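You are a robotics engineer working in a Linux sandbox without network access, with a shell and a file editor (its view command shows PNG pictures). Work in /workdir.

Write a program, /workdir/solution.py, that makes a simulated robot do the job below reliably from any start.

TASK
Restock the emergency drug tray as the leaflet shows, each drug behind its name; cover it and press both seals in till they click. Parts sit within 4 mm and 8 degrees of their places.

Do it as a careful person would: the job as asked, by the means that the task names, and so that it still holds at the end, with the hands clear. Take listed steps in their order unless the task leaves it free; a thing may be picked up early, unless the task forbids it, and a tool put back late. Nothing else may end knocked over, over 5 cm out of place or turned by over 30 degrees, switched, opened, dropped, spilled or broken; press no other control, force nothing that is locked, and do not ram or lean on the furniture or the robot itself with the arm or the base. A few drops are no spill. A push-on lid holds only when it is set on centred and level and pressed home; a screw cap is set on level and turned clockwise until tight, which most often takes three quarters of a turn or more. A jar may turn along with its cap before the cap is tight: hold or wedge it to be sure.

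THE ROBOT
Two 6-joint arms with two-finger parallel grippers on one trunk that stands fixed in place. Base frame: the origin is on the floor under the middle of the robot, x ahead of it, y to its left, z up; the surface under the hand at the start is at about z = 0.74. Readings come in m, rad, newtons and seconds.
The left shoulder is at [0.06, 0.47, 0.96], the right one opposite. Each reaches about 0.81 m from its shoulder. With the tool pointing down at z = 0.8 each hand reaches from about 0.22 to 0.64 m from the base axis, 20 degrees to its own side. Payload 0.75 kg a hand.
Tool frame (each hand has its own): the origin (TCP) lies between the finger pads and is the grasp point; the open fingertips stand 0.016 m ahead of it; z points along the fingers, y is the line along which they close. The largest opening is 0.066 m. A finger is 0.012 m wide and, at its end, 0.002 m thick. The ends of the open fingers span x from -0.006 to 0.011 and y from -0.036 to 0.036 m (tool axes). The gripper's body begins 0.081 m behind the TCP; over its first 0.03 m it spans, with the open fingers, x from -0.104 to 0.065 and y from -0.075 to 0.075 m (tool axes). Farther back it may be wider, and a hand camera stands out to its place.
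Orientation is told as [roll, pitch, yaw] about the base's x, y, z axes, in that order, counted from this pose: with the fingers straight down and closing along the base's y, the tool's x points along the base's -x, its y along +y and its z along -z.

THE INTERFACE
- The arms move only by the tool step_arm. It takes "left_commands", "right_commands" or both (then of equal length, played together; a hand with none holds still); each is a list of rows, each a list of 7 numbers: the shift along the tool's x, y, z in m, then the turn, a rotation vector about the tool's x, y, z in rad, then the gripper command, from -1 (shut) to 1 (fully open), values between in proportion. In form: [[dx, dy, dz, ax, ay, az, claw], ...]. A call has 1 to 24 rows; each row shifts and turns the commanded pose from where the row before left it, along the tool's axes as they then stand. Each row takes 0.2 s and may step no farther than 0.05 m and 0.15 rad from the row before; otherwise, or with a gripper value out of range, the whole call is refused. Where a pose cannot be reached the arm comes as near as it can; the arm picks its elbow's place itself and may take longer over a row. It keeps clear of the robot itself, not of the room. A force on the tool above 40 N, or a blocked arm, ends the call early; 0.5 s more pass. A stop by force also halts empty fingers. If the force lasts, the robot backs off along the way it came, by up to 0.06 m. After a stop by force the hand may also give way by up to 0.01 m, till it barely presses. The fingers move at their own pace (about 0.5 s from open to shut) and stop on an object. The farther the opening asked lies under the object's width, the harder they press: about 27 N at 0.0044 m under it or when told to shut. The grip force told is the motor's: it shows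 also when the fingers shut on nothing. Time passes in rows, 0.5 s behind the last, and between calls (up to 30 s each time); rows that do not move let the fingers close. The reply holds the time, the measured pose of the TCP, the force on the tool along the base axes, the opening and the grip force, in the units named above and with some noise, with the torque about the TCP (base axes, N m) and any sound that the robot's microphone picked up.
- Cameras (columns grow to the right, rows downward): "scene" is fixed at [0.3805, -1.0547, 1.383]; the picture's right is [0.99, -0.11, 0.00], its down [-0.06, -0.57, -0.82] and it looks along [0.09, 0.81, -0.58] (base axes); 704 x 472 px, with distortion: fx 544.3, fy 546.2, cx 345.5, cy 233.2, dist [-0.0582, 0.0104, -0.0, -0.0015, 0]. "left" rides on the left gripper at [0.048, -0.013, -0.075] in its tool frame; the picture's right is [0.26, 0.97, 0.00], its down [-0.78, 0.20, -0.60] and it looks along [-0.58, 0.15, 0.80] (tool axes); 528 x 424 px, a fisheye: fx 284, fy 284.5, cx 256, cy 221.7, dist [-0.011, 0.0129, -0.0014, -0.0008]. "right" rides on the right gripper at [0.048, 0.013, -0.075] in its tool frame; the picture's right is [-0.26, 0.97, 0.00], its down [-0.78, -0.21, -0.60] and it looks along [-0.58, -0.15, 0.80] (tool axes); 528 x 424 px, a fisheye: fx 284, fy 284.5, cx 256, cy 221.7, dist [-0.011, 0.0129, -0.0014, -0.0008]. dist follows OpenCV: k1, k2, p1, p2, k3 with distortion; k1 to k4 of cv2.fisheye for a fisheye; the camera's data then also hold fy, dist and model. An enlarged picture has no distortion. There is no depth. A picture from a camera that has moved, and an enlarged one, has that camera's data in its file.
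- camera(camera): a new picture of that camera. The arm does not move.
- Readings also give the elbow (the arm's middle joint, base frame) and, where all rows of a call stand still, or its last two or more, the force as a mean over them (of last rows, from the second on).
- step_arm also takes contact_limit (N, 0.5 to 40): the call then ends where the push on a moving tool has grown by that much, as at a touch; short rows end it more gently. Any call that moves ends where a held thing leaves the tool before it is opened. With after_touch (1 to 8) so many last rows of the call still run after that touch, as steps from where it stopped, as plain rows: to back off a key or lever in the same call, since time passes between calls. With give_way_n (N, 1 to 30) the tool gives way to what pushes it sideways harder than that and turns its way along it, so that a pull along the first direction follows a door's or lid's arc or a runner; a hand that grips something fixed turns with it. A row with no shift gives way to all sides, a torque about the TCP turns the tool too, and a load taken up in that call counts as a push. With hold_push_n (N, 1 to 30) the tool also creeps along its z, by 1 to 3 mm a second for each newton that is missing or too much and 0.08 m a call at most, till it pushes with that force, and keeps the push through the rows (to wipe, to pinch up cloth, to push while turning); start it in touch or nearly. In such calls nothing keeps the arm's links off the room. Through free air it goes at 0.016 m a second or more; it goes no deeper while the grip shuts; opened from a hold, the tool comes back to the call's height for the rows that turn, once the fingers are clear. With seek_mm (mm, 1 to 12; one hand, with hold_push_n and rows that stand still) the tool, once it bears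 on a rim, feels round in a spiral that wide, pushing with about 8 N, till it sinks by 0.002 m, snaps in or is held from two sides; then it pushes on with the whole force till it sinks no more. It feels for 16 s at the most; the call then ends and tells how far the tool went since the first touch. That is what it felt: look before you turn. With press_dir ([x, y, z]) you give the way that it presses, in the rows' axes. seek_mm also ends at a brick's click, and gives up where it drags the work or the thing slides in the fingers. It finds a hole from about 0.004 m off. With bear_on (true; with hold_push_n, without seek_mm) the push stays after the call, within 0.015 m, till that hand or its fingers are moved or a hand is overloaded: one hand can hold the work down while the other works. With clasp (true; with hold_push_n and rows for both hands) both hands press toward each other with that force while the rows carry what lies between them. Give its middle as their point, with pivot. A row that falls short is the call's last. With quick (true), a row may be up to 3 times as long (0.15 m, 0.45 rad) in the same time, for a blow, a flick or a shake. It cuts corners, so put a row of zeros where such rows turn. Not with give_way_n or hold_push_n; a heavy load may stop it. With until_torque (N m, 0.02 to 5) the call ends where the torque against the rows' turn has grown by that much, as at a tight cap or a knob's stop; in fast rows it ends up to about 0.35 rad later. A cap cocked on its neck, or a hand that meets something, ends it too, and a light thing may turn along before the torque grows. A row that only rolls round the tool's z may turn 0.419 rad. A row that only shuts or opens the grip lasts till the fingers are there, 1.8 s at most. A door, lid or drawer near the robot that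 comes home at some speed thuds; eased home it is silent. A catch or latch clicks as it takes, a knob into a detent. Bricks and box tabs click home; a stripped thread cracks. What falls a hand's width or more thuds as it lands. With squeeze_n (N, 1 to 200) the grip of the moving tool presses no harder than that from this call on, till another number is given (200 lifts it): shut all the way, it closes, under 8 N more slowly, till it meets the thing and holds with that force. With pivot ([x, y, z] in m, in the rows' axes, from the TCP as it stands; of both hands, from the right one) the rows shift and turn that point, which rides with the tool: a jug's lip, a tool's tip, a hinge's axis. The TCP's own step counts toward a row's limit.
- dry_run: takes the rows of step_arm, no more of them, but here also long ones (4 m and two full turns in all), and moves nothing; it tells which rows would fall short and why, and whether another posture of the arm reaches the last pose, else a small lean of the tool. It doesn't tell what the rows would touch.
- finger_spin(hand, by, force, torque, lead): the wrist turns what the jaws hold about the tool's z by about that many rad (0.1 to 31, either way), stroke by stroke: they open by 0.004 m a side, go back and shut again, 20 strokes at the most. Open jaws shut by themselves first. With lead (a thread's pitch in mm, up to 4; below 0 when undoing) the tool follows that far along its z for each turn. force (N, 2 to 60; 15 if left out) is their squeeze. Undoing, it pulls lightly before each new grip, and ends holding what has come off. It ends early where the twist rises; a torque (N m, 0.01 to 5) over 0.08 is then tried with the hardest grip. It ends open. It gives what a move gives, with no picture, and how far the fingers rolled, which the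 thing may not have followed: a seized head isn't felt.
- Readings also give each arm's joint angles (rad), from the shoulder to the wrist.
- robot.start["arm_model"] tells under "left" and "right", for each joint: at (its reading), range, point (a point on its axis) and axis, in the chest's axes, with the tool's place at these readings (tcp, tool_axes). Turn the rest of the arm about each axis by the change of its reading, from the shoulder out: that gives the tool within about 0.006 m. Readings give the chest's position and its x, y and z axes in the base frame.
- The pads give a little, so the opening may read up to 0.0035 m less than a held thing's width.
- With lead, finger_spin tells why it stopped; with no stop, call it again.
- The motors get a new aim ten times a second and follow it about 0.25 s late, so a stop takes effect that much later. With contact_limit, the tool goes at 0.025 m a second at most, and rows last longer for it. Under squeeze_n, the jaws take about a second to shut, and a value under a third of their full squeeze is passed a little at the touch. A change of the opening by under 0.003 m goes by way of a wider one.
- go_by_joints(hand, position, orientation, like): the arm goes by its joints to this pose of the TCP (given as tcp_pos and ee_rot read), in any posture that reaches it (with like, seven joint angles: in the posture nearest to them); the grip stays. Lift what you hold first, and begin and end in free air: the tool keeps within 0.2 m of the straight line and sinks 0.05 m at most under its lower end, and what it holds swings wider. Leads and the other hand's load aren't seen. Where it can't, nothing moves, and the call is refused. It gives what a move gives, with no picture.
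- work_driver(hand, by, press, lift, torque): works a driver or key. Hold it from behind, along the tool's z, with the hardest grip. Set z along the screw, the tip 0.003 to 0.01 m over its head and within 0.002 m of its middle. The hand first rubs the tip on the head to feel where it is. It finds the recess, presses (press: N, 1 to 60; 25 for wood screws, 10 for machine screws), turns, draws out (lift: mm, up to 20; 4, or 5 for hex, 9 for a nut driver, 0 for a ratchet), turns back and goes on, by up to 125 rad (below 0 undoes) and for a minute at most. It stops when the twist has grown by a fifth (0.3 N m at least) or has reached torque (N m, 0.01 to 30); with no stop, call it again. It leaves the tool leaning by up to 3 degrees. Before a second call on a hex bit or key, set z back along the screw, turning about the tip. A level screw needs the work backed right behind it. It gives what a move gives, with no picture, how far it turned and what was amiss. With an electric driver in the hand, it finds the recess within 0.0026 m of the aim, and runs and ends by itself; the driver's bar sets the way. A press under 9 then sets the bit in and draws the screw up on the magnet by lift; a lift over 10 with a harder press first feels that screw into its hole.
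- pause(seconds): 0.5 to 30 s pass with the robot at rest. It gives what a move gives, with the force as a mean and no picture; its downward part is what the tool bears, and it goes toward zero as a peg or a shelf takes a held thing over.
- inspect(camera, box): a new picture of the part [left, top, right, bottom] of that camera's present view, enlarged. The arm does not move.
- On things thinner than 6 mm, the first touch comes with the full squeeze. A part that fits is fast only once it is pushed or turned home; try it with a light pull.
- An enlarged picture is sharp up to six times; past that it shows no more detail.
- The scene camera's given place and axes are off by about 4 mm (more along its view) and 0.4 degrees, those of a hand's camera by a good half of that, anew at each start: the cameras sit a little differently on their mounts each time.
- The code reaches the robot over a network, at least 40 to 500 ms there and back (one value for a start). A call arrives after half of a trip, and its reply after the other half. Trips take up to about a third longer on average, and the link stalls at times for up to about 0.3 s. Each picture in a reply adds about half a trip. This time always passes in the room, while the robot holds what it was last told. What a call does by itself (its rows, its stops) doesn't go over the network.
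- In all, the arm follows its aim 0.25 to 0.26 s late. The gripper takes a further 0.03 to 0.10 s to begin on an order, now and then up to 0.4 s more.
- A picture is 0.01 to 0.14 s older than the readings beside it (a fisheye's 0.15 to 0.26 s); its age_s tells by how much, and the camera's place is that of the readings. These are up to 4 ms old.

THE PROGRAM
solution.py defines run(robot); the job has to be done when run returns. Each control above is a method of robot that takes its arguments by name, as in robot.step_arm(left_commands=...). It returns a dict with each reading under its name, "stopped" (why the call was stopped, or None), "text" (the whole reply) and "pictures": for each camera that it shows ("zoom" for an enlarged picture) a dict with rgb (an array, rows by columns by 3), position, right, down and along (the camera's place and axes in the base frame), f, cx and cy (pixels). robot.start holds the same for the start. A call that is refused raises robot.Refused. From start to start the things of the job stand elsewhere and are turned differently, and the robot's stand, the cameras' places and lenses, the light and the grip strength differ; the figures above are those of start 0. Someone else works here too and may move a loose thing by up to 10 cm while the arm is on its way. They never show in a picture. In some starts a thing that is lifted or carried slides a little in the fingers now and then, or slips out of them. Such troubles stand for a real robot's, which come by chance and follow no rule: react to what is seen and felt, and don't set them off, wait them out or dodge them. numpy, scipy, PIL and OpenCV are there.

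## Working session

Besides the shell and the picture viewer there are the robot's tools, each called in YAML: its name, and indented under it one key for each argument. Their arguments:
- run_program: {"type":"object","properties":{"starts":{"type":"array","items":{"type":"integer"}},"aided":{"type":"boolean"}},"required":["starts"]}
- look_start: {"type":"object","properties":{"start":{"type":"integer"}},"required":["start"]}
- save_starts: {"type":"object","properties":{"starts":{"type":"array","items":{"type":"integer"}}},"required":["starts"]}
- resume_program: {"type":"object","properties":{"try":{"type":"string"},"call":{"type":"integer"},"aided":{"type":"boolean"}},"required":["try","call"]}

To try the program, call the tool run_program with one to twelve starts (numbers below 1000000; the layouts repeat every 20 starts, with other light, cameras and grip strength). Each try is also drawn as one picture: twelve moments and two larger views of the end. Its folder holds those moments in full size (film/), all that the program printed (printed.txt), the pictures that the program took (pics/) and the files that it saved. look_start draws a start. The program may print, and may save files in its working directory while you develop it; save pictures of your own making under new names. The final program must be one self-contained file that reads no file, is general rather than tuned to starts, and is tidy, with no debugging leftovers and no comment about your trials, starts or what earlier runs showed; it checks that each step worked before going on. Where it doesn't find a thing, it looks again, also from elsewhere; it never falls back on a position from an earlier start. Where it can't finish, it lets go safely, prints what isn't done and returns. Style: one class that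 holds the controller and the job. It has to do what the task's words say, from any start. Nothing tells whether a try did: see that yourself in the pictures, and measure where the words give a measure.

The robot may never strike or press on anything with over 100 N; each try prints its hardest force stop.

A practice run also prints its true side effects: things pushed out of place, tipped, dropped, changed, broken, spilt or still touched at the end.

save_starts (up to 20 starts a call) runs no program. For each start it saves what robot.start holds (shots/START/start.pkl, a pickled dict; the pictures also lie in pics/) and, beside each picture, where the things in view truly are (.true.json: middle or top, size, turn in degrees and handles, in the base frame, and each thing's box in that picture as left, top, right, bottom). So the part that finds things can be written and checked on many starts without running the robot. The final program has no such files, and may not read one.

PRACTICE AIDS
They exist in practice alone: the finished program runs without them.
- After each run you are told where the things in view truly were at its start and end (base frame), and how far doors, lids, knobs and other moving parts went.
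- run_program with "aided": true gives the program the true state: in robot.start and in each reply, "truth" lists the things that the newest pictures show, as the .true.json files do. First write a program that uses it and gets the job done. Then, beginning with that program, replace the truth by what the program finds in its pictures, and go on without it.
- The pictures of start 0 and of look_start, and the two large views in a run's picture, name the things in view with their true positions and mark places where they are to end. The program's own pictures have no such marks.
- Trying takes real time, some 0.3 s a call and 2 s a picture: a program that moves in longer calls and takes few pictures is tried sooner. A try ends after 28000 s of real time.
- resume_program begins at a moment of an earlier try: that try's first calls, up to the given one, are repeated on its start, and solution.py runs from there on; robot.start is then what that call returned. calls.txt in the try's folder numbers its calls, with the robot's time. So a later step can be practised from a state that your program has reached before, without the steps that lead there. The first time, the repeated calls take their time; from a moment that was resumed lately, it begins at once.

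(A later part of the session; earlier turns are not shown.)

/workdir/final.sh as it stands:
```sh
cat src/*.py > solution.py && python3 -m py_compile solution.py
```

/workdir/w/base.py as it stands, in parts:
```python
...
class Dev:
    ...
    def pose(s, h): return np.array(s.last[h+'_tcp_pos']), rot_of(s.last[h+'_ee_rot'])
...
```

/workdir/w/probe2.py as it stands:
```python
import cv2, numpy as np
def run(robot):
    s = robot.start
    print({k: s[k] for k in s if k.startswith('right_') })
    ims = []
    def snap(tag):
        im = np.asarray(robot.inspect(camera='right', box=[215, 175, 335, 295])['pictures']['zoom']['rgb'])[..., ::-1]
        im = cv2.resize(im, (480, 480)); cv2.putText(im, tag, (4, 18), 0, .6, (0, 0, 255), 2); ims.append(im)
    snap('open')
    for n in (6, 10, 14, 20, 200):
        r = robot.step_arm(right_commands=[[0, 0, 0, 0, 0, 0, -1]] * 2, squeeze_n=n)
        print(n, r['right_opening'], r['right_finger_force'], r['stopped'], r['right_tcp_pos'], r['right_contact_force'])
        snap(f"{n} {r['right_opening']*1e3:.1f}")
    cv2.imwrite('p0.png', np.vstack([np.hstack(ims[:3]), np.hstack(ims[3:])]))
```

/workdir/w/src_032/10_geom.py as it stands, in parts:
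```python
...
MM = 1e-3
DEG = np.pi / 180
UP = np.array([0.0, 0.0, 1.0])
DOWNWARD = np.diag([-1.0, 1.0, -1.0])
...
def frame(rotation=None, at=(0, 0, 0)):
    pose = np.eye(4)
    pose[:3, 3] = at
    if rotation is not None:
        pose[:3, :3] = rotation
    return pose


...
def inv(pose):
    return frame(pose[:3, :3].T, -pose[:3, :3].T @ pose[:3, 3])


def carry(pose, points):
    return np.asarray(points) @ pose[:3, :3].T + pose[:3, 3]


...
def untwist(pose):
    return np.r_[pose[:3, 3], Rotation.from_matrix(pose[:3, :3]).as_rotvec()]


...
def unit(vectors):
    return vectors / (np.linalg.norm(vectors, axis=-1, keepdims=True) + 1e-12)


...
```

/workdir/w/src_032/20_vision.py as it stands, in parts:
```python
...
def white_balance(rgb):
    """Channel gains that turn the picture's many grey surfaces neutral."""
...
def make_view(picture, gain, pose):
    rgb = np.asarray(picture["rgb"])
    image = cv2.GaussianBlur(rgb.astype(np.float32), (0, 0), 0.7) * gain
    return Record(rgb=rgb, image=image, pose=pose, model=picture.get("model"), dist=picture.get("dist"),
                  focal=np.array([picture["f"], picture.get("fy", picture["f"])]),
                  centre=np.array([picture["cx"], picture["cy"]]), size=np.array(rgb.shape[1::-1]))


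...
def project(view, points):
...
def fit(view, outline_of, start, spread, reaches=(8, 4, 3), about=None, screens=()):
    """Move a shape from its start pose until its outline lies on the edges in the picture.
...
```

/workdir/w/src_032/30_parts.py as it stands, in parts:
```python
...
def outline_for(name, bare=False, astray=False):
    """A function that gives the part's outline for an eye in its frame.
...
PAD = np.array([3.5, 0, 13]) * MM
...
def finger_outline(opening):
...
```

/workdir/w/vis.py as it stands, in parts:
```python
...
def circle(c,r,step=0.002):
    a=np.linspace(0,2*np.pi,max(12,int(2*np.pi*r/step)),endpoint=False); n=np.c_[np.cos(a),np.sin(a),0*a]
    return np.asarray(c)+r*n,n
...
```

resume_program:
  try: "039_start113"
  call: 537

```text
start 113: the program ran to its end; ended at 904 s after 11 calls; force stops 0; side effects: crash seal1 is still touched; picture: runs/040_start113/film.png
truly, at the start (base frame, m): emergency drug tray middle [0.463, -0.279, 0.757], turned -87.0 degrees; adrenaline vial middle [0.383, -0.026, 0.772], turned -115.0 degrees; adrenaline vial middle [0.328, 0.028, 0.772], turned -78.0 degrees; adrenaline vial middle [0.438, 0.082, 0.772], turned -91.0 degrees; atropine vial middle [0.383, 0.136, 0.772], turned -104.0 degrees; atropine vial middle [0.438, -0.026, 0.772], turned -67.0 degrees; atropine vial middle [0.328, 0.136, 0.772], turned -80.0 degrees; naloxone vial middle [0.383, 0.082, 0.772], turned -93.0 degrees; naloxone vial middle [0.438, 0.028, 0.772], turned -106.0 degrees; amiodarone vial middle [0.328, -0.026, 0.772], turned -69.0 degrees; amiodarone vial middle [0.438, 0.136, 0.772], turned -82.0 degrees; lidocaine vial middle [0.328, 0.082, 0.772], turned -95.0 degrees; lidocaine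 vial middle [0.383, 0.028, 0.772], turned -108.0 degrees; glucose vial middle [0.503, 0.127, 0.782], turned -98.0 degrees; calcium carton middle [0.573, 0.125, 0.779], turned -85.0 degrees; glucose vial middle [0.503, 0.052, 0.782], turned -78.0 degrees
truly, at the end (base frame, m): emergency drug tray middle [0.463, -0.279, 0.757], turned -87.0 degrees; adrenaline vial middle [0.401, -0.178, 0.78], turned -113.0 degrees; adrenaline vial middle [0.404, -0.22, 0.78], turned -66.0 degrees; adrenaline vial middle [0.407, -0.262, 0.78], turned -59.0 degrees; atropine vial middle [0.414, -0.386, 0.78], turned -105.0 degrees; atropine vial middle [0.409, -0.303, 0.78], turned -46.0 degrees; atropine vial middle [0.411, -0.346, 0.78], turned -77.0 degrees; naloxone vial middle [0.455, -0.217, 0.78], turned -127.0 degrees; naloxone vial middle [0.454, -0.174, 0.78], turned -104.0 degrees; amiodarone vial middle [0.458, -0.259, 0.78], turned -67.0 degrees; amiodarone vial middle [0.461, -0.301, 0.78], turned -71.0 degrees; lidocaine vial middle [0.463, -0.342, 0.78], turned -92.0 degrees; lidocaine vial middle [0.465, -0.384, 0.78], turned -82.0 degrees; glucose vial middle [0.519, -0.243, 0.79], turned -96.0 degrees; calcium carton middle [0.522, -0.309, 0.787], turned -87.0 degrees; glucose vial middle [0.516, -0.178, 0.79], turned -76.0 degrees
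{'right_tcp_pos': [0.5692, -0.0295, 0.7993], 'right_ee_rot': [-0.011, -0.625, 0.916], 'right_contact_force': [0.3, 1.3, 2.1], 'right_wrist_torque': [-0.06, 0.08, -0.02], 'right_opening': 0.0289, 'right_finger_force': 0.0, 'right_joint angles': [0.674, 0.981, 0.0, 0.986, 0.241, 0.576, -0.401], 'right_elbow': [0.28, -0.2931, 1.0768]}
6 0.0154 4.8 None [0.5691, -0.0307, 0.7969] [-9.0, -6.6, 2.9]
10 0.015 8.6 None [0.5687, -0.0308, 0.7969] [-9.1, -6.3, 2.8]
14 0.0149 12.5 None [0.569, -0.0299, 0.7973] [-3.1, -1.4, 2.7]
20 0.0146 19.4 None [0.5693, -0.0298, 0.7968] [0.4, 0.9, 3.3]
200 0.0146 33.2 None [0.5692, -0.0298, 0.7968] [-3.6, -2.4, 2.0]
```

```bash
cd /workdir && cp solution.py w/probe2.py && sh final.sh && cmp solution.py w/final_039.py && echo restored; ls runs/040_start113; cat runs/040_start113/printed.txt
```

```text
restored
calls.txt
film
film.png
p0.png
pics
printed.txt
solution.py
{'right_tcp_pos': [0.5692, -0.0295, 0.7993], 'right_ee_rot': [-0.011, -0.625, 0.916], 'right_contact_force': [0.3, 1.3, 2.1], 'right_wrist_torque': [-0.06, 0.08, -0.02], 'right_opening': 0.0289, 'right_finger_force': 0.0, 'right_joint angles': [0.674, 0.981, 0.0, 0.986, 0.241, 0.576, -0.401], 'right_elbow': [0.28, -0.2931, 1.0768]}
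6 0.0154 4.8 None [0.5691, -0.0307, 0.7969] [-9.0, -6.6, 2.9]
10 0.015 8.6 None [0.5687, -0.0308, 0.7969] [-9.1, -6.3, 2.8]
14 0.0149 12.5 None [0.569, -0.0299, 0.7973] [-3.1, -1.4, 2.7]
20 0.0146 19.4 None [0.5693, -0.0298, 0.7968] [0.4, 0.9, 3.3]
200 0.0146 33.2 None [0.5692, -0.0298, 0.7968] [-3.6, -2.4, 2.0]
```

View /workdir/runs/040_start113/p0.png

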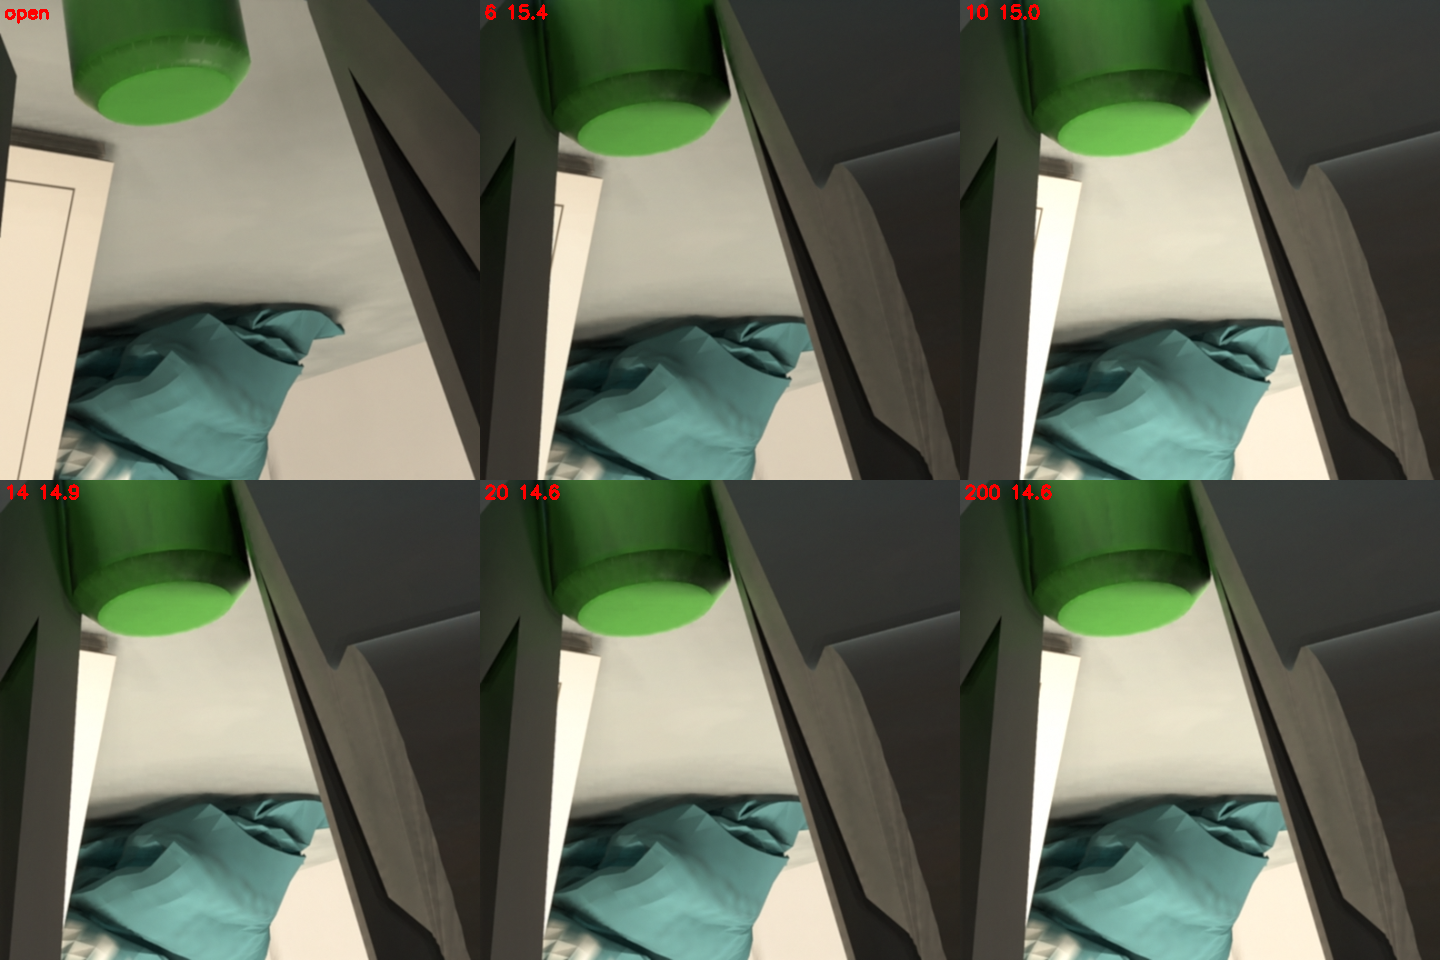

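```bash
cd /workdir && cat > w/squeeze2.py <<'E'
import cv2, numpy as np
def run(robot):
    rng = np.random.default_rng(SEED); at = np.zeros(3); out = []
    def row(c, d=(0, 0, 0)): return [*map(float, d), 0, 0, 0, c]
    for k in range(N):
        gaps = []
        for n in STEPS:
            r = robot.step_arm(right_commands=[row(-1)], squeeze_n=n)
            gaps.append(r['right_opening'] * 1e3)
            if r['stopped']: print(n, r['text'][:600])
        out.append(f"{at[0]*1e3:.0f},{at[1]*1e3:.0f}:" + "/".join(f"{g:.1f}" for g in gaps))
        if not 11.7 < gaps[-1] < 17.7: print('LOST at grasp', k); break
        robot.step_arm(right_commands=[row(-0.125)])
        to = np.r_[rng.uniform(-.002, .002), rng.uniform(-.003, .003), 0]
        robot.step_arm(right_commands=[row(-0.125, to - at)]); at = to
    print(len(out), 'grasps', *out[-10:])
    cv2.imwrite('p0.png', np.asarray(robot.inspect(camera='right', box=[150, 80, 370, 300])['pictures']['zoom']['rgb'])[..., ::-1])
E
(echo "SEED=1; N=60; STEPS=(6,200)"; cat w/squeeze2.py) > solution.py
```

```text
(no output)
```

resume_program:
  try: "039_start113"
  call: 537

```text
start 113: the program ran to its end; ended at 901 s after 3 calls; force stops 0; side effects: none; picture: runs/041_start113/film.png
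truly, at the start (base frame, m): emergency drug tray middle [0.463, -0.279, 0.757], turned -87.0 degrees; adrenaline vial middle [0.383, -0.026, 0.772], turned -115.0 degrees; adrenaline vial middle [0.328, 0.028, 0.772], turned -78.0 degrees; adrenaline vial middle [0.438, 0.082, 0.772], turned -91.0 degrees; atropine vial middle [0.383, 0.136, 0.772], turned -104.0 degrees; atropine vial middle [0.438, -0.026, 0.772], turned -67.0 degrees; atropine vial middle [0.328, 0.136, 0.772], turned -80.0 degrees; naloxone vial middle [0.383, 0.082, 0.772], turned -93.0 degrees; naloxone vial middle [0.438, 0.028, 0.772], turned -106.0 degrees; amiodarone vial middle [0.328, -0.026, 0.772], turned -69.0 degrees; amiodarone vial middle [0.438, 0.136, 0.772], turned -82.0 degrees; lidocaine vial middle [0.328, 0.082, 0.772], turned -95.0 degrees; lidocaine vial middle [0.383, 0.028, 0.772], turned -108.0 degrees; glucose vial middle [0.503, 0.127, 0.782], turned -98.0 degrees; calcium carton middle [0.573, 0.125, 0.779], turned -85.0 degrees; glucose vial middle [0.503, 0.052, 0.782], turned -78.0 degrees
truly, at the end (base frame, m): emergency drug tray middle [0.463, -0.279, 0.757], turned -87.0 degrees; adrenaline vial middle [0.401, -0.178, 0.78], turned -113.0 degrees; adrenaline vial middle [0.404, -0.22, 0.78], turned -66.0 degrees; adrenaline vial middle [0.407, -0.262, 0.78], turned -59.0 degrees; atropine vial middle [0.414, -0.386, 0.78], turned -105.0 degrees; atropine vial middle [0.409, -0.303, 0.78], turned -46.0 degrees; atropine vial middle [0.411, -0.346, 0.78], turned -77.0 degrees; naloxone vial middle [0.455, -0.217, 0.78], turned -127.0 degrees; naloxone vial middle [0.454, -0.174, 0.78], turned -104.0 degrees; amiodarone vial middle [0.458, -0.259,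 0.78], turned -67.0 degrees; amiodarone vial middle [0.461, -0.301, 0.78], turned -71.0 degrees; lidocaine vial middle [0.463, -0.342, 0.78], turned -92.0 degrees; lidocaine vial middle [0.465, -0.384, 0.78], turned -82.0 degrees; glucose vial middle [0.519, -0.243, 0.79], turned -96.0 degrees; calcium carton middle [0.522, -0.309, 0.787], turned -87.0 degrees; glucose vial middle [0.516, -0.178, 0.79], turned -76.0 degrees
200 t: 900.3
left_tcp_pos: [0.2959, 0.282, 1.0141]
left_ee_rot: [0.019, -0.075, -0.499]
left_contact_force: [0.2, -0.2, 0.4]
left_mean force: [0.2, -0.31, -0.22]
left_wrist_torque: [-0.03, 0.04, -0.02]
left_opening: 0.0661
left_finger_force: 0.1
left_joint angles: [0.695, -0.222, 0.0, 1.969, -0.035, 1.325, 0.202]
left_elbow: [0.0557, 0.4752, 1.2633]
right_tcp_pos: [0.5737, -0.0326, 0.7993]
right_ee_rot: [-0.019, -0.625, 0.911]
right_contact_force: [4.1, 4.0, 0.0]
right_mean force: [-1.29, -1.42, 3.86]
right_wrist_torque: [-0.04, 0.04, 0.0]
right_opening: 0.0
right_finger_force: 24.1
right_joint an
LOST at grasp 0
1 grasps 0,0:15.5/0.0
```

```bash
cd /workdir && sh final.sh
```

```text
(no output)
```

View /workdir/runs/041_start113/p0.png

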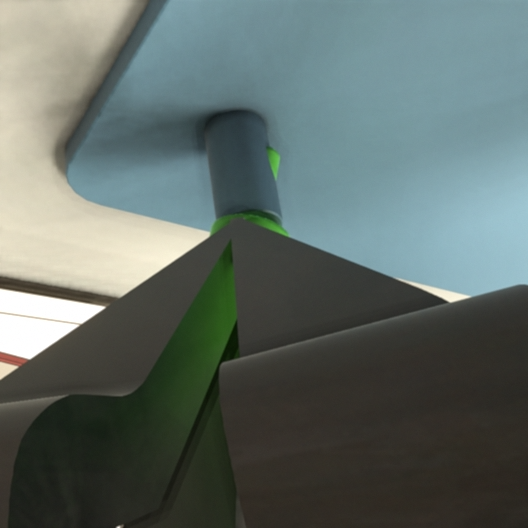

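```bash
cd /workdir; (echo "SEED=1; N=80; STEPS=(6,12,18)"; cat w/squeeze2.py) > solution.py
```

```text
(no output)
```

resume_program:
  try: "039_start113"
  call: 537

```text
start 113: the program ran to its end; ended at 999 s after 84 calls; force stops 0; side effects: crash seal1 is still touched; picture: runs/042_start113/film.png
truly, at the start (base frame, m): emergency drug tray middle [0.463, -0.279, 0.757], turned -87.0 degrees; adrenaline vial middle [0.383, -0.026, 0.772], turned -115.0 degrees; adrenaline vial middle [0.328, 0.028, 0.772], turned -78.0 degrees; adrenaline vial middle [0.438, 0.082, 0.772], turned -91.0 degrees; atropine vial middle [0.383, 0.136, 0.772], turned -104.0 degrees; atropine vial middle [0.438, -0.026, 0.772], turned -67.0 degrees; atropine vial middle [0.328, 0.136, 0.772], turned -80.0 degrees; naloxone vial middle [0.383, 0.082, 0.772], turned -93.0 degrees; naloxone vial middle [0.438, 0.028, 0.772], turned -106.0 degrees; amiodarone vial middle [0.328, -0.026, 0.772], turned -69.0 degrees; amiodarone vial middle [0.438, 0.136, 0.772], turned -82.0 degrees; lidocaine vial middle [0.328, 0.082, 0.772], turned -95.0 degrees; lidocaine vial middle [0.383, 0.028, 0.772], turned -108.0 degrees; glucose vial middle [0.503, 0.127, 0.782], turned -98.0 degrees; calcium carton middle [0.573, 0.125, 0.779], turned -85.0 degrees; glucose vial middle [0.503, 0.052, 0.782], turned -78.0 degrees
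truly, at the end (base frame, m): emergency drug tray middle [0.463, -0.279, 0.757], turned -87.0 degrees; adrenaline vial middle [0.401, -0.178, 0.78], turned -113.0 degrees; adrenaline vial middle [0.404, -0.22, 0.78], turned -66.0 degrees; adrenaline vial middle [0.407, -0.262, 0.78], turned -59.0 degrees; atropine vial middle [0.414, -0.386, 0.78], turned -105.0 degrees; atropine vial middle [0.409, -0.303, 0.78], turned -46.0 degrees; atropine vial middle [0.411, -0.346, 0.78], turned -77.0 degrees; naloxone vial middle [0.455, -0.217, 0.78], turned -127.0 degrees; naloxone vial middle [0.454, -0.174, 0.78], turned -104.0 degrees; amiodarone vial middle [0.458, -0.259, 0.78], turned -67.0 degrees; amiodarone vial middle [0.461, -0.301, 0.78], turned -71.0 degrees; lidocaine vial middle [0.463, -0.342, 0.78], turned -92.0 degrees; lidocaine vial middle [0.465, -0.384, 0.78], turned -82.0 degrees; glucose vial middle [0.519, -0.243, 0.79], turned -96.0 degrees; calcium carton middle [0.522, -0.309, 0.787], turned -87.0 degrees; glucose vial middle [0.516, -0.178, 0.79], turned -76.0 degrees
18 t: 999.1
left_tcp_pos: [0.2959, 0.2821, 1.0144]
left_ee_rot: [0.019, -0.077, -0.499]
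left_contact_force: [1.1, 0.0, -0.5]
left_mean force: [-0.09, 0.11, -0.25]
left_wrist_torque: [0.01, -0.02, 0.01]
left_opening: 0.0661
left_finger_force: 0.1
left_joint angles: [0.695, -0.222, 0.0, 1.969, -0.035, 1.325, 0.204]
left_elbow: [0.0557, 0.4752, 1.2633]
right_tcp_pos: [0.5694, -0.0326, 0.7906]
right_ee_rot: [-0.011, -0.612, 0.915]
right_contact_force: [2.5, 2.3, -0.4]
right_mean force: [2.46, 2.03, 0.82]
right_wrist_torque: [-0.02, 0.05, -0.02]
right_opening: 0.0
right_finger_force: 25.2
right_joint 
LOST at grasp 16
17 grasps -1,2:15.1/14.7/14.7 -1,-0:14.8/14.8/14.2 -1,-1:15.1/15.2/14.8 -1,-1:15.0/15.1/14.7 1,-1:15.1/15.0/14.9 -0,3:15.3/15.2/14.7 2,1:14.3/14.2/12.4 0,-1:14.2/14.1/13.3 -1,3:14.2/13.9/13.8 0,-2:13.5/12.3/0.0
```

```bash
cd /workdir && sh final.sh
```

```text
(no output)
```

```bash
cd /workdir && cat src/20_vision.py | sed -n 1,313p
```

```text
# ---------------------------------------------------------------- pictures

# Middle hue (degrees), half width of the hue band and least saturation of each colour.
HUES = dict(adrenaline=(2, 14, 0.25), amiodarone=(31, 15, 0.18), glucose=(56, 14, 0.16),
            atropine=(135, 18, 0.18), calcium=(184, 14, 0.20), lidocaine=(217, 14, 0.43),
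            naloxone=(269, 17, 0.20), magnesium=(322, 32, 0.07), seal=(112, 21, 0.25))
PRINT_HUES = dict(HUES, lidocaine=(216, 14, 0.28))
DARK, LIGHT, BLACK, GREY = (-1, 0, 0), (-2, 0, 0), (-3, 0, 0), (-4, 0, 0)


def white_balance(rgb):
    """Channel gains that turn the picture's many grey surfaces neutral."""
    pixels = np.asarray(rgb, np.float32).reshape(-1, 3)[::7]
    pixels = pixels[(pixels.min(1) > 70) & (pixels.max(1) < 248)]
    gain = np.ones(3, np.float32)
    for limit in (0.35, 0.15, 0.08):
        seen = pixels * gain
        grey = seen[np.ptp(seen, axis=1) < limit * seen.max(1)]
        if len(grey) > 200:
            tint = np.median(grey / grey.mean(1, keepdims=True), axis=0)
            gain = gain / tint
    return gain


def make_view(picture, gain, pose):
    rgb = np.asarray(picture["rgb"])
    image = cv2.GaussianBlur(rgb.astype(np.float32), (0, 0), 0.7) * gain
    return Record(rgb=rgb, image=image, pose=pose, model=picture.get("model"), dist=picture.get("dist"),
                  focal=np.array([picture["f"], picture.get("fy", picture["f"])]),
                  centre=np.array([picture["cx"], picture["cy"]]), size=np.array(rgb.shape[1::-1]))


def fisheye_gain(angle, k):
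    return 1 + k[0] * angle ** 2 + k[1] * angle ** 4 + k[2] * angle ** 6 + k[3] * angle ** 8


def project(view, points):
    seen = carry(inv(view.pose), points)
    if view.model == "fisheye":
        radius = np.linalg.norm(seen[..., :2], axis=-1, keepdims=True) + 1e-12
        angle = np.minimum(np.arctan2(radius, seen[..., 2:]), 1.5)
        flat = seen[..., :2] / radius * angle * fisheye_gain(angle, view.dist)
    else:
        flat = seen[..., :2] / np.maximum(seen[..., 2:], MM)
        if view.model == "radial":
            square = np.minimum((flat ** 2).sum(-1, keepdims=True), 2)
            flat = flat * (1 + view.dist[0] * square + view.dist[1] * square ** 2)
    return flat * view.focal + view.centre


def sight_line(view, pixel):
    flat = (np.asarray(pixel) - view.centre) / view.focal
    if view.model == "fisheye":
        radius = np.linalg.norm(flat) + 1e-12
        flat = flat / radius * np.tan(min(radius / fisheye_gain(radius, view.dist), 1.5))
    return view.pose[:3, :3] @ unit(np.r_[flat, 1])


def in_picture(view, pixels, margin=4):
    return ((pixels > margin) & (pixels < view.size - 1 - margin)).all(-1)


def sample(image, pixels):
    grid = np.asarray(pixels, np.float32)
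    values = cv2.remap(image, grid.reshape(len(grid), -1, 2), None, cv2.INTER_LINEAR)
    return values.reshape(grid.shape[:-1] + image.shape[2:])


def to_hsv(colours):
    flat = np.ascontiguousarray(colours, np.float32).reshape(1, -1, 3)
    return cv2.cvtColor(flat, cv2.COLOR_RGB2HSV).reshape(colours.shape)


def ramp(value, low, high):
    return np.clip((value - low) / (high - low), 0, 1)


def likeness(hsv, tone):
    """How much each colour looks like the tone, from 0 to 1."""
    hue, width, saturation = tone
    off = np.abs(wrap(hsv[..., 0] - hue, 360))
    return (ramp(off, 1.3 * width + 1e-3, 0.7 * width) * ramp(hsv[..., 1] - saturation, -0.04, 0.04)
            * ramp(hsv[..., 2], 35, 55))


def top_view(view, middle, height, span, step):
    """The picture laid onto a level plane: its colours and the place of each of them."""
    ticks = np.arange(-span, span + step / 2, step)
    places = np.stack([*np.meshgrid(middle[0] + ticks, middle[1] + ticks), np.full((len(ticks),) * 2, height)], -1)
    pixels = project(view, places)
    return sample(view.image, pixels) * in_picture(view, pixels, 1)[..., None], places


# ---------------------------------------------------------------- outlines
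# An outline is an array with a row for each edge point: place, direction along the edge,
# direction out of the shape, and the tone that the shape has.

def edge(points, along, outward, tone):
    rows = np.empty((len(points), 12))
    rows[:, :3], rows[:, 3:6], rows[:, 6:9], rows[:, 9:] = points, along, outward, tone
    return rows


def arc(middle, radius, tone, first=0.0, last=2 * np.pi, step=2 * MM):
    count = max(10, int((last - first) * radius / step))
    angles = first + (last - first) * (np.arange(count) + 0.5) / count
    outward = np.c_[np.cos(angles), np.sin(angles), np.zeros(count)]
    return edge(np.asarray(middle) + radius * outward, outward[:, [1, 0, 2]] * [-1, 1, 0], outward, tone)


def line(start, end, outward, tone, step=2 * MM):
    start, end = np.asarray(start, float), np.asarray(end, float)
    count = max(3, int(np.linalg.norm(end - start) / step))
    return edge(start + (end - start) * ((np.arange(count) + 0.5) / count)[:, None], unit(end - start), outward, tone)


def rectangle(middle, length, width, tone, step=2 * MM, corner=0.5 * MM):
    half, sides = np.array([length / 2, width / 2, 0]), []
    for outward in np.array([[1, 0, 0], [0, 1, 0], [-1, 0, 0], [0, -1, 0]]):
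        along = np.cross(UP, outward) * (half - corner)
        sides.append(line(middle + outward * half - along, middle + outward * half + along, outward, tone, step))
    return np.vstack(sides)


def placed(pose, outline):
    turn = pose[:3, :3].T
    return np.hstack([carry(pose, outline[:, :3]), outline[:, 3:6] @ turn, outline[:, 6:9] @ turn, outline[:, 9:]])


def facing(eye, radius):
    """The bearing of an eye from an upright cylinder, and half the angle of the side that it sees."""
    return np.arctan2(eye[1], eye[0]), np.arccos(min(radius / max(np.hypot(eye[0], eye[1]), 1e-6), 1))


def flanks(eye, radius, low, high, tone):
    """The two straight sides of an upright cylinder's silhouette."""
    (toward, half), pieces = facing(eye, radius), [np.zeros((0, 12))]
    for angle in (toward - half, toward + half) if half > 0.4 else ():
        outward = np.array([np.cos(angle), np.sin(angle), 0])
        pieces.append(line(*(radius * outward + np.outer([low, high], UP)), outward, tone, 1.5 * MM))
    return np.vstack(pieces)


def cylinder(eye, radius, low, high, tone, bevels=(0, 0)):
    """The silhouette of an upright cylinder, whose lower and upper rims may be bevelled."""
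    toward, half = facing(eye, radius)
    pieces = []
    for height, way, bevel in ((low, -1, bevels[0]), (high, 1, bevels[1])):
        shows_end = way * (eye[2] - height) > 0
        if shows_end or half > 0.2:
            first, last = (half, 2 * np.pi - half) if shows_end else (-half, half)
            rim = arc([0, 0, height], radius, tone, toward + first, toward + last, 1.5 * MM)
            shows_bevel = ((rim[:, 6:9] + way * UP) * (eye - rim[:, :3])).sum(1, keepdims=True) > 0
            rim[:, :3] -= bevel * np.where(shows_bevel == shows_end, way * UP, rim[:, 6:9])
            rim[:, 8] = way
            pieces.append(rim)
    return np.vstack([*pieces, flanks(eye, radius, low + bevels[0], high - bevels[1], tone)])


def band(eye, radius, low, high, tone):
    """The two edges of a stripe round an upright cylinder, as far as they show clearly."""
    toward, half = facing(eye, radius)
    if np.hypot(eye[0], eye[1]) - radius < 0.35 * abs(eye[2] - low):
        return np.zeros((0, 12))
    pieces = [arc([0, 0, height], radius, tone, toward - 0.75 * half, toward + 0.75 * half, MM) for height in (low, high)]
    pieces[0][:, 6:9], pieces[1][:, 6:9] = -UP, UP
    return np.vstack(pieces)


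def block(eye, low, high, tone):
    """The silhouette of a box between two corners."""
    corners, pieces = np.array([low, high], float), []
    for axis in range(3):
        a, b = (axis + 1) % 3, (axis + 2) % 3
        for i, j in ((0, 0), (0, 1), (1, 0), (1, 1)):
            ends = corners + np.outer([1, -1], np.eye(3)[axis]) * MM
            ends[:, a], ends[:, b] = corners[i, a], corners[j, b]
            first, second = np.eye(3)[a] * (2 * i - 1), np.eye(3)[b] * (2 * j - 1)
            if ((eye - ends[0]) @ first > 0) != ((eye - ends[0]) @ second > 0):
                pieces.append(line(*ends, unit(first + second), tone))
    return np.vstack(pieces)


def find_edges(view, outline, reach):
    """For each outline point, the matching edge within reach pixels across it."""
    pixels = project(view, outline[:, :3])
    along = unit(project(view, outline[:, :3] + 0.1 * MM * outline[:, 3:6]) - pixels)
    normal = along[:, ::-1] * [1, -1]
    normal *= np.sign(((project(view, outline[:, :3] + 0.1 * MM * outline[:, 6:9]) - pixels) * normal).sum(1))[:, None]
    offsets = np.arange(-reach - 3.0, reach + 4.0)
    across = pixels[:, None] + offsets[:, None] * normal[:, None]
    profile = sum(sample(view.image, across + k * along[:, None]) for k in (-1, 0, 1)) / 3
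    inner, outer = (profile[:, :-6] + profile[:, 1:-5]) / 2, (profile[:, 6:] + profile[:, 5:-1]) / 2
    a, b = to_hsv(inner), to_hsv(outer)
    tone = outline[:, 9:].T[:, :, None]
    ratio = (inner.sum(2) + 10) / (outer.sum(2) + 10)
    match = np.select(
        [tone[0] == DARK[0], tone[0] == LIGHT[0], tone[0] == BLACK[0], tone[0] == GREY[0]],
        [ramp(ratio, 0.92, 0.75), ramp(ratio, 1.04, 1.2) * ramp(a[..., 1], 0.3, 0.15),
         ramp(ratio, 0.8, 0.55) * ramp(a[..., 2], 95, 70) * ramp(b[..., 2], 65, 85), ramp(a[..., 1], 0.3, 0.15)],
        ramp(likeness(a, tone) - likeness(b, tone), 0.1, 0.6))
    slope = np.linalg.norm(profile[:, 2:] - profile[:, :-2], axis=2)[:, 1:-1]
    before, here, after = slope[:, :-2], slope[:, 1:-1], slope[:, 2:]
    score = (here >= before) * (here > after) * match * ramp(here, 4, 25) * (1 - 0.6 * (offsets[3:-3] / reach) ** 2)
    rows, best = np.arange(len(pixels)), score.argmax(1)
    before, here, after = before[rows, best], here[rows, best], after[rows, best]
    offset = offsets[3 + best] + np.clip(0.5 * (before - after) / np.minimum(before - 2 * here + after, -1e-6), -1, 1)
    middle = reach + 3
    near = profile[:, middle - 3:middle + 4]
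    in_glare, behind_finger = near.min(axis=(1, 2)) > 228, (near.max(axis=(1, 2)) < 62) & (outline[:, 9] != BLACK[0])
    visible = in_picture(view, pixels) & ~in_glare & ~behind_finger
    return pixels + offset[:, None] * normal, normal, visible & (score[rows, best] > 0.15), visible


def fit(view, outline_of, start, spread, reaches=(8, 4, 3), about=None, screens=()):
    """Move a shape from its start pose until its outline lies on the edges in the picture.

    outline_of gives the outline for an eye in the shape's frame. spread tells how far each of the six
    freedoms may be off (mm and degrees), along and around the axes of the frame about, which is the start
    pose if left out. screens are solids that may hide a part of the outline.
    """
    about = start if about is None else about
    spread, moved, eye = np.asarray(spread) * np.repeat([MM, DEG], 3), np.zeros(6), view.pose[:3, 3]

    def pose_of(x):
        return about @ twist(x * spread) @ inv(about) @ start

    nothing = Record(pose=start, count=0, share=0.0, strain=0.0)
    for reach in reaches:
        pose = pose_of(moved)
        outline = outline_of(carry(inv(pose), eye))
        if len(outline) < 8:
            return nothing
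        target, normal, good, visible = find_edges(view, placed(pose, outline), reach)
        if screens:
            visible &= ~is_hidden(carry(pose, outline[:, :3]), eye, screens)
        good &= visible
        if good.sum() < 8:
            return nothing

        def misses(x):
            return ((project(view, carry(pose_of(x), outline[good, :3])) - target[good]) * normal[good]).sum(1)

        miss = misses(moved)
        jacobian = np.array([(misses(moved + 1e-3 * step) - miss) / 1e-3 for step in np.eye(6)]).T
        for width in np.geomspace(0.7 * reach, max(0.7, 0.2 * reach), 5):
            weight = min(1, 60 / len(miss)) / 0.4 ** 2 / (1 + (miss / width) ** 2) ** 2
            information = jacobian.T @ (weight[:, None] * jacobian) + np.eye(6)
            moved = moved - np.linalg.solve(information, jacobian.T @ (weight * miss) + moved)
            miss = misses(moved)
    count = int((np.abs(miss) < 1.2).sum())
    return Record(pose=pose_of(moved), count=count, share=count / visible.sum(), strain=np.abs(moved).max())


def find_pattern(view, patches, height, middle, span, count=3):
    """Likely level poses of a flat pattern of coloured patches (tone, x, y, length, width)."""
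    step = 4 * MM
    colours, places = top_view(view, middle, height, span, step)
    hsv = to_hsv(colours)
    maps = {tone: cv2.GaussianBlur(likeness(hsv, tone).astype(np.float32), (0, 0), 1.2) for tone, *_ in patches}
    size, found = len(places), []
    for angle in np.arange(0, 360, 4) * DEG:
        turn, total = yawed(angle)[:2, :2], np.zeros((size, size), np.float32)
        for tone, x, y, length, _ in patches:
            part = np.zeros_like(total)
            spots = np.linspace(-0.4, 0.4, 5) * length
            for spot in spots:
                dx, dy = turn @ [x + spot, y] / step
                part += cv2.warpAffine(maps[tone], np.array([[1, 0, -dx], [0, 1, -dy]]), (size, size))
            total += np.sqrt(part / len(spots))
        row, column = np.unravel_index(total.argmax(), total.shape)
        found.append((total[row, column], angle, places[row, column]))
    poses = []
    for _, angle, place in sorted(found, key=lambda entry: -entry[0]):
        if len(poses) < count and all(abs(wrap(angle - yaw_of(pose))) > 7 * DEG for pose in poses):
            poses.append(yawed(angle, place))
    return poses


# ---------------------------------------------------------------- the tray
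# Its frame lies in the middle of the foam's top, x along the names and y toward the back row.

TABLE = 0.740
FOAM = TABLE + 34 * MM
NAMES = dict(glucose=(-66, 26, 116), calcium=(34, 34, 48), magnesium=(98, 34, 48),
             naloxone=(-84, -26, 76), amiodarone=(0, -26, 76), lidocaine=(84, -26, 76),
             adrenaline=(-63, -78, 118), atropine=(63, -78, 118))
NAME_PATCHES = [(PRINT_HUES[name], x * MM, y * MM, length * MM, 12 * MM) for name, (x, y, length) in NAMES.items()]
NAME_OUTLINE = np.vstack([rectangle(np.array([x, y, 0.2 * MM]), length, width, tone, 3 * MM)
                          for tone, x, y, length, width in NAME_PATCHES])
POCKETS = [("glucose", -98, 57), ("glucose", -34, 57), ("calcium", 34, 57), ("magnesium", 98, 57),
           ("naloxone", -105, -4), ("naloxone", -63, -4), ("amiodarone", -21, -4), ("amiodarone", 21, -4),
           ("lidocaine", 63, -4), ("lidocaine", 105, -4),
           ("adrenaline", -105, -56), ("adrenaline", -63, -56), ("adrenaline", -21, -56),
           ("atropine", 21, -56), ("atropine", 63, -56), ("atropine", 105, -56)]
POCKET_DEPTH = 20 * MM
LUG = 152 * MM


def pocket_outline(name, x, y):
    middle = np.array([x, y, 0]) * MM
    if name in ("calcium", "magnesium"):
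        return rectangle(middle, 40 * MM, 28 * MM, DARK, 3 * MM)
    return arc(middle, (21.9 if name == "glucose" else 12.8) * MM, DARK, step=3 * MM)


def lug_outline(eye, end):
    """The far side of the hole in one of the tray's lugs, which shows through the cover's lug too."""
    middle = np.array([end * LUG, 0, 0])
    toward = facing(eye - middle, 0)[0]
    return arc(middle, 3.6 * MM, DARK, toward + 2, toward + 2 * np.pi - 2, MM)
```

```bash
cd /workdir && cat > w/probe3.py <<'E'

def run(robot):
    def read(s): return frame(Rotation.from_euler("xyz", s["right_ee_rot"]).as_matrix() @ DOWNWARD, s["right_tcp_pos"])
    def given(p): return frame(Rotation.from_matrix(np.array([p["right"], p["down"], p["along"]]).T).as_matrix(), p["position"])
    def row(c, d=(0, 0, 0)): return [*map(float, d), 0, 0, 0, c]
    s = robot.step_arm(right_commands=[row(-0.125)] * 2)
    r = robot.camera(camera='right'); p = r['pictures']['right']; T = read(s)
    gain = white_balance(p['rgb']); gm = inv(T) @ given(p); o = finger_outline(s['right_opening'])
    f = fit(make_view(p, gain, gm), lambda e: o, np.eye(4), [2.5] * 3 + [0.25] * 3, (25, 16, 10, 6, 4, 3), about=frame(at=np.array([48, 0, -75]) * MM))
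    mount = inv(f.pose) @ gm; print('mount', f.share, f.strain, untwist(f.pose).round(4))
    out = unit(T[:3, 2] * [1, 1, 0]); side = np.cross(UP, out)
    seal = frame(at=carry(T, PAD) - 14 * MM * UP); ims = []
    def see(s, seal):
        T = read(s); z = robot.inspect(camera='right', box=[195, 110, 345, 260])['pictures']['zoom']
        v = make_view(z, gain, T @ mount)
        f = fit(v, outline_for('seal'), seal, [4, 4, 4, 5, 5, 0.01], (40, 25, 16, 10, 6, 4, 3))
        d = carry(T, PAD) - carry(f.pose, 14 * MM * UP)
        im = np.ascontiguousarray(v.rgb[..., ::-1]).copy()
        for q in project(v, carry(f.pose, outline_for('seal')(carry(inv(f.pose), v.pose[:3, 3]))[:, :3])): cv2.circle(im, tuple(int(c) for c in q), 1, (0, 0, 255), -1)
        ims.append(cv2.resize(im, (300, 300)))
        return f, f"out {d @ out * 1e3:5.1f} side {d @ side * 1e3:5.1f} up {d[2] * 1e3:5.1f} lean {f.pose[:3, 2] @ out / DEG:5.1f} sh {f.share:.2f}"
    for step in STEPS:
        s = robot.step_arm(right_commands=[row(-0.125, T[:3, :3].T @ (out * step[0] + UP * step[1]) * MM), row(-0.125)])
        f, a = see(s, seal); seal = f.pose if f.share > .5 else seal
        pos = read(s)[:3, 3] - T[:3, 3]
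        c = robot.step_arm(right_commands=[row(-1)] * 2, squeeze_n=5)
        _, b = see(c, seal)
        print(f"read {pos @ out * 1e3:5.1f} {pos[2] * 1e3:5.1f} | {a} | gap {c['right_opening'] * 1e3:.1f} | {b}")
        if c['right_opening'] < 13.2 * MM: break
        robot.step_arm(right_commands=[row(-0.125)])
    robot.step_arm(right_commands=[row(-0.125)])
    while len(ims) % 6: ims.append(0 * ims[0])
    cv2.imwrite('p0.png', np.vstack([np.hstack(ims[i:i + 6]) for i in range(0, len(ims), 6)]))
E
(cat src/10_geom.py src/20_vision.py src/30_parts.py; echo "STEPS=[(0,0)]+[(2,0)]*5+[(-4,0)]+[(-2,0)]*8"; cat w/probe3.py) > solution.py && python3 -m py_compile solution.py
```

```text
(no output)
```

resume_program:
  try: "039_start113"
  call: 537

```text
start 113: the program ran to its end; ended at 946 s after 52 calls; force stops 0; side effects: none; picture: runs/043_start113/film.png
truly, at the start (base frame, m): emergency drug tray middle [0.463, -0.279, 0.757], turned -87.0 degrees; adrenaline vial middle [0.383, -0.026, 0.772], turned -115.0 degrees; adrenaline vial middle [0.328, 0.028, 0.772], turned -78.0 degrees; adrenaline vial middle [0.438, 0.082, 0.772], turned -91.0 degrees; atropine vial middle [0.383, 0.136, 0.772], turned -104.0 degrees; atropine vial middle [0.438, -0.026, 0.772], turned -67.0 degrees; atropine vial middle [0.328, 0.136, 0.772], turned -80.0 degrees; naloxone vial middle [0.383, 0.082, 0.772], turned -93.0 degrees; naloxone vial middle [0.438, 0.028, 0.772], turned -106.0 degrees; amiodarone vial middle [0.328, -0.026, 0.772], turned -69.0 degrees; amiodarone vial middle [0.438, 0.136, 0.772], turned -82.0 degrees; lidocaine vial middle [0.328, 0.082, 0.772], turned -95.0 degrees; lidocaine vial middle [0.383, 0.028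, 0.772], turned -108.0 degrees; glucose vial middle [0.503, 0.127, 0.782], turned -98.0 degrees; calcium carton middle [0.573, 0.125, 0.779], turned -85.0 degrees; glucose vial middle [0.503, 0.052, 0.782], turned -78.0 degrees
truly, at the end (base frame, m): emergency drug tray middle [0.463, -0.279, 0.757], turned -87.0 degrees; adrenaline vial middle [0.401, -0.178, 0.78], turned -113.0 degrees; adrenaline vial middle [0.404, -0.22, 0.78], turned -66.0 degrees; adrenaline vial middle [0.407, -0.262, 0.78], turned -59.0 degrees; atropine vial middle [0.414, -0.386, 0.78], turned -105.0 degrees; atropine vial middle [0.409, -0.303, 0.78], turned -46.0 degrees; atropine vial middle [0.411, -0.346, 0.78], turned -77.0 degrees; naloxone vial middle [0.455, -0.217, 0.78], turned -127.0 degrees; naloxone vial middle [0.454, -0.174, 0.78], turned -104.0 degrees; amiodarone vial middle [0.458, -0.259, 0.78], turned -67.0 degrees; amiodarone vial middle [0.461, -0.301, 0.78], turned -71.0 degrees; lidocaine vial middle [0.463, -0.342, 0.78], turned -92.0 degrees; lidocaine vial middle [0.465, -0.384, 0.78], turned -82.0 degrees; glucose vial middle [0.519, -0.243, 0.79], turned -96.0 degrees; calcium carton middle [0.522, -0.309, 0.787], turned -87.0 degrees; glucose vial middle [0.516, -0.178, 0.79], turned -76.0 degrees
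mount 0.9791666666666666 0.6835155545069859 [-0.0007 -0.0016  0.0003  0.0004 -0.003   0.0008]
read   0.0  -0.2 | out  -0.3 side  -0.9 up  -1.4 lean  -6.1 sh 0.91 | gap 15.1 | out  -2.1 side  -0.1 up  -3.1 lean  -2.4 sh 0.80
read  -1.0  -5.0 | out  -1.6 side  -1.5 up  -5.8 lean  -3.8 sh 0.78 | gap 15.4 | out  -1.0 side  -1.0 up  -6.0 lean  -7.5 sh 0.51
read   1.4  -4.5 | out   1.3 side   0.1 up  -5.5 lean  -6.1 sh 0.91 | gap 15.4 | out   9.6 side  -1.4 up  -7.2 lean -24.3 sh 0.58
read   2.7  -4.3 | out   2.7 side   0.5 up  -5.2 lean  -6.4 sh 0.83 | gap 14.9 | out   9.3 side  -1.5 up  -8.5 lean -24.7 sh 0.56
read   4.6  -5.1 | out   4.2 side  -0.0 up  -6.2 lean  -6.2 sh 0.79 | gap 15.3 | out  12.1 side  -1.5 up  -8.5 lean -24.6 sh 0.56
read   6.7  -4.7 | out   6.2 side  -1.3 up  -5.5 lean  -5.0 sh 0.84 | gap 15.3 | out   6.3 side   0.0 up  -5.8 lean  -2.6 sh 0.59
read   2.4 -16.3 | out   1.9 side   0.8 up -17.2 lean  -0.1 sh 0.97 | gap 15.3 | out  -0.2 side  -0.4 up -20.0 lean   0.0 sh 0.56
read  -0.4 -20.3 | out  -1.4 side   0.4 up -21.5 lean  -1.7 sh 0.71 | gap 14.4 | out  -2.3 side  -0.4 up -22.4 lean  -4.6 sh 0.40
read  -2.8 -21.5 | out  -4.7 side   0.2 up -22.5 lean  -1.6 sh 0.63 | gap 13.9 | out  -4.7 side  -0.4 up -17.8 lean  -0.5 sh 0.19
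read  -5.4 -21.2 | out  -6.5 side   0.2 up -22.4 lean  -2.9 sh 0.69 | gap 12.0 | out -14.4 side  -0.1 up -18.1 lean  -1.4 sh 0.41
```

```bash
cd /workdir && sh final.sh
```

```text
(no output)
```

```bash
cd /workdir && cat > w/squeeze3.py <<'E'
import cv2, numpy as np
def run(robot):
    def row(c): return [0, 0, 0, 0, 0, 0, c]
    for steps, count in PLAN:
        out = []
        for k in range(count):
            gaps = []
            for n in steps:
                r = robot.step_arm(right_commands=[row(-1)], squeeze_n=n)
                gaps.append(r['right_opening'] * 1e3)
            out.append("/".join(f"{g:.1f}" for g in gaps) + f"@{r['right_tcp_pos'][2]*1e3:.1f}")
            if not 11.7 < gaps[-1] < 17.7: print(steps, 'LOST at grasp', k, *out[-5:]); return
            robot.step_arm(right_commands=[row(-0.125)])
        print(steps, count, 'held', *out[:3], '..', *out[-2:], 'least', min(float(o.split('@')[0].split('/')[-1]) for o in out))
E
(echo "PLAN=[((6,14),40),((14,),30),((6,20),30),((6,200),40),((200,),40)]"; cat w/squeeze3.py) > solution.py
```

```text
(no output)
```

resume_program:
  try: "039_start113"
  call: 537

```text
start 113: the program ran to its end; ended at 1060 s after 119 calls; force stops 0; side effects: none; picture: runs/044_start113/film.png
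truly, at the start (base frame, m): emergency drug tray middle [0.463, -0.279, 0.757], turned -87.0 degrees; adrenaline vial middle [0.383, -0.026, 0.772], turned -115.0 degrees; adrenaline vial middle [0.328, 0.028, 0.772], turned -78.0 degrees; adrenaline vial middle [0.438, 0.082, 0.772], turned -91.0 degrees; atropine vial middle [0.383, 0.136, 0.772], turned -104.0 degrees; atropine vial middle [0.438, -0.026, 0.772], turned -67.0 degrees; atropine vial middle [0.328, 0.136, 0.772], turned -80.0 degrees; naloxone vial middle [0.383, 0.082, 0.772], turned -93.0 degrees; naloxone vial middle [0.438, 0.028, 0.772], turned -106.0 degrees; amiodarone vial middle [0.328, -0.026, 0.772], turned -69.0 degrees; amiodarone vial middle [0.438, 0.136, 0.772], turned -82.0 degrees; lidocaine vial middle [0.328, 0.082, 0.772], turned -95.0 degrees; lidocaine vial middle [0.383, 0.028, 0.772], turned -108.0 degrees; glucose vial middle [0.503, 0.127, 0.782], turned -98.0 degrees; calcium carton middle [0.573, 0.125, 0.779], turned -85.0 degrees; glucose vial middle [0.503, 0.052, 0.782], turned -78.0 degrees
truly, at the end (base frame, m): emergency drug tray middle [0.463, -0.279, 0.757], turned -87.0 degrees; adrenaline vial middle [0.401, -0.178, 0.78], turned -113.0 degrees; adrenaline vial middle [0.404, -0.22, 0.78], turned -66.0 degrees; adrenaline vial middle [0.407, -0.262, 0.78], turned -59.0 degrees; atropine vial middle [0.414, -0.386, 0.78], turned -105.0 degrees; atropine vial middle [0.409, -0.303, 0.78], turned -46.0 degrees; atropine vial middle [0.411, -0.346, 0.78], turned -77.0 degrees; naloxone vial middle [0.455, -0.217, 0.78], turned -127.0 degrees; naloxone vial middle [0.454, -0.174, 0.78], turned -104.0 degrees; amiodarone vial middle [0.458, -0.259,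 0.78], turned -67.0 degrees; amiodarone vial middle [0.461, -0.301, 0.78], turned -71.0 degrees; lidocaine vial middle [0.463, -0.342, 0.78], turned -92.0 degrees; lidocaine vial middle [0.465, -0.384, 0.78], turned -82.0 degrees; glucose vial middle [0.519, -0.243, 0.79], turned -96.0 degrees; calcium carton middle [0.522, -0.309, 0.787], turned -87.0 degrees; glucose vial middle [0.516, -0.178, 0.79], turned -76.0 degrees
(6, 14) LOST at grasp 39 13.3/13.0@788.9 13.0/12.3@788.5 13.7/13.4@789.3 13.2/12.3@789.5 0.0/0.0@788.8
```

```bash
cd /workdir && sh final.sh
```

```text
(no output)
```

```bash
cd /workdir; cmp solution.py w/final_039.py && echo "solution = final_039"
cat > w/squeeze4.py <<'E'
import numpy as np
from scipy.spatial.transform import Rotation
def run(robot):
    rng = np.random.default_rng(SEED); at = np.zeros(3); out = []
    R = Rotation.from_euler("xyz", robot.start["right_ee_rot"]).as_matrix() @ np.diag([-1., 1, -1])
    def row(c, d=(0, 0, 0)): return [*map(float, R.T @ np.array(d, float)), 0, 0, 0, c]
    for k in range(N):
        to = np.r_[rng.uniform(-.001, .001, 2), 0]; up = np.array([0, 0, .028]); o = -0.125
        robot.step_arm(right_commands=[row(o), row(o)] * (k > 0) + [row(o, up + to - at), row(o)] + [row(o, -up / 4)] * 4); at = to
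        gaps = []
        for n in STEPS:
            r = robot.step_arm(right_commands=[row(-1)], squeeze_n=n)
            gaps.append(r['right_opening'] * 1e3)
        out.append((gaps[-1], *(np.array(r['right_tcp_pos']) * 1e3)))
        if not 11.7 < gaps[-1] < 17.7: print('LOST at grasp', k, gaps); break
    a = np.array(out); print(STEPS, len(a), 'grasps; mean', a[:-1].mean(0).round(1), 'sd', a[:-1].std(0).round(2), 'least gap', a[:-1, 0].min(), 'last', a[-3:].round(1).tolist())
E
(echo "SEED=2; N=150; STEPS=(200,)"; cat w/squeeze4.py) > solution.py
```

```text
solution = final_039
```

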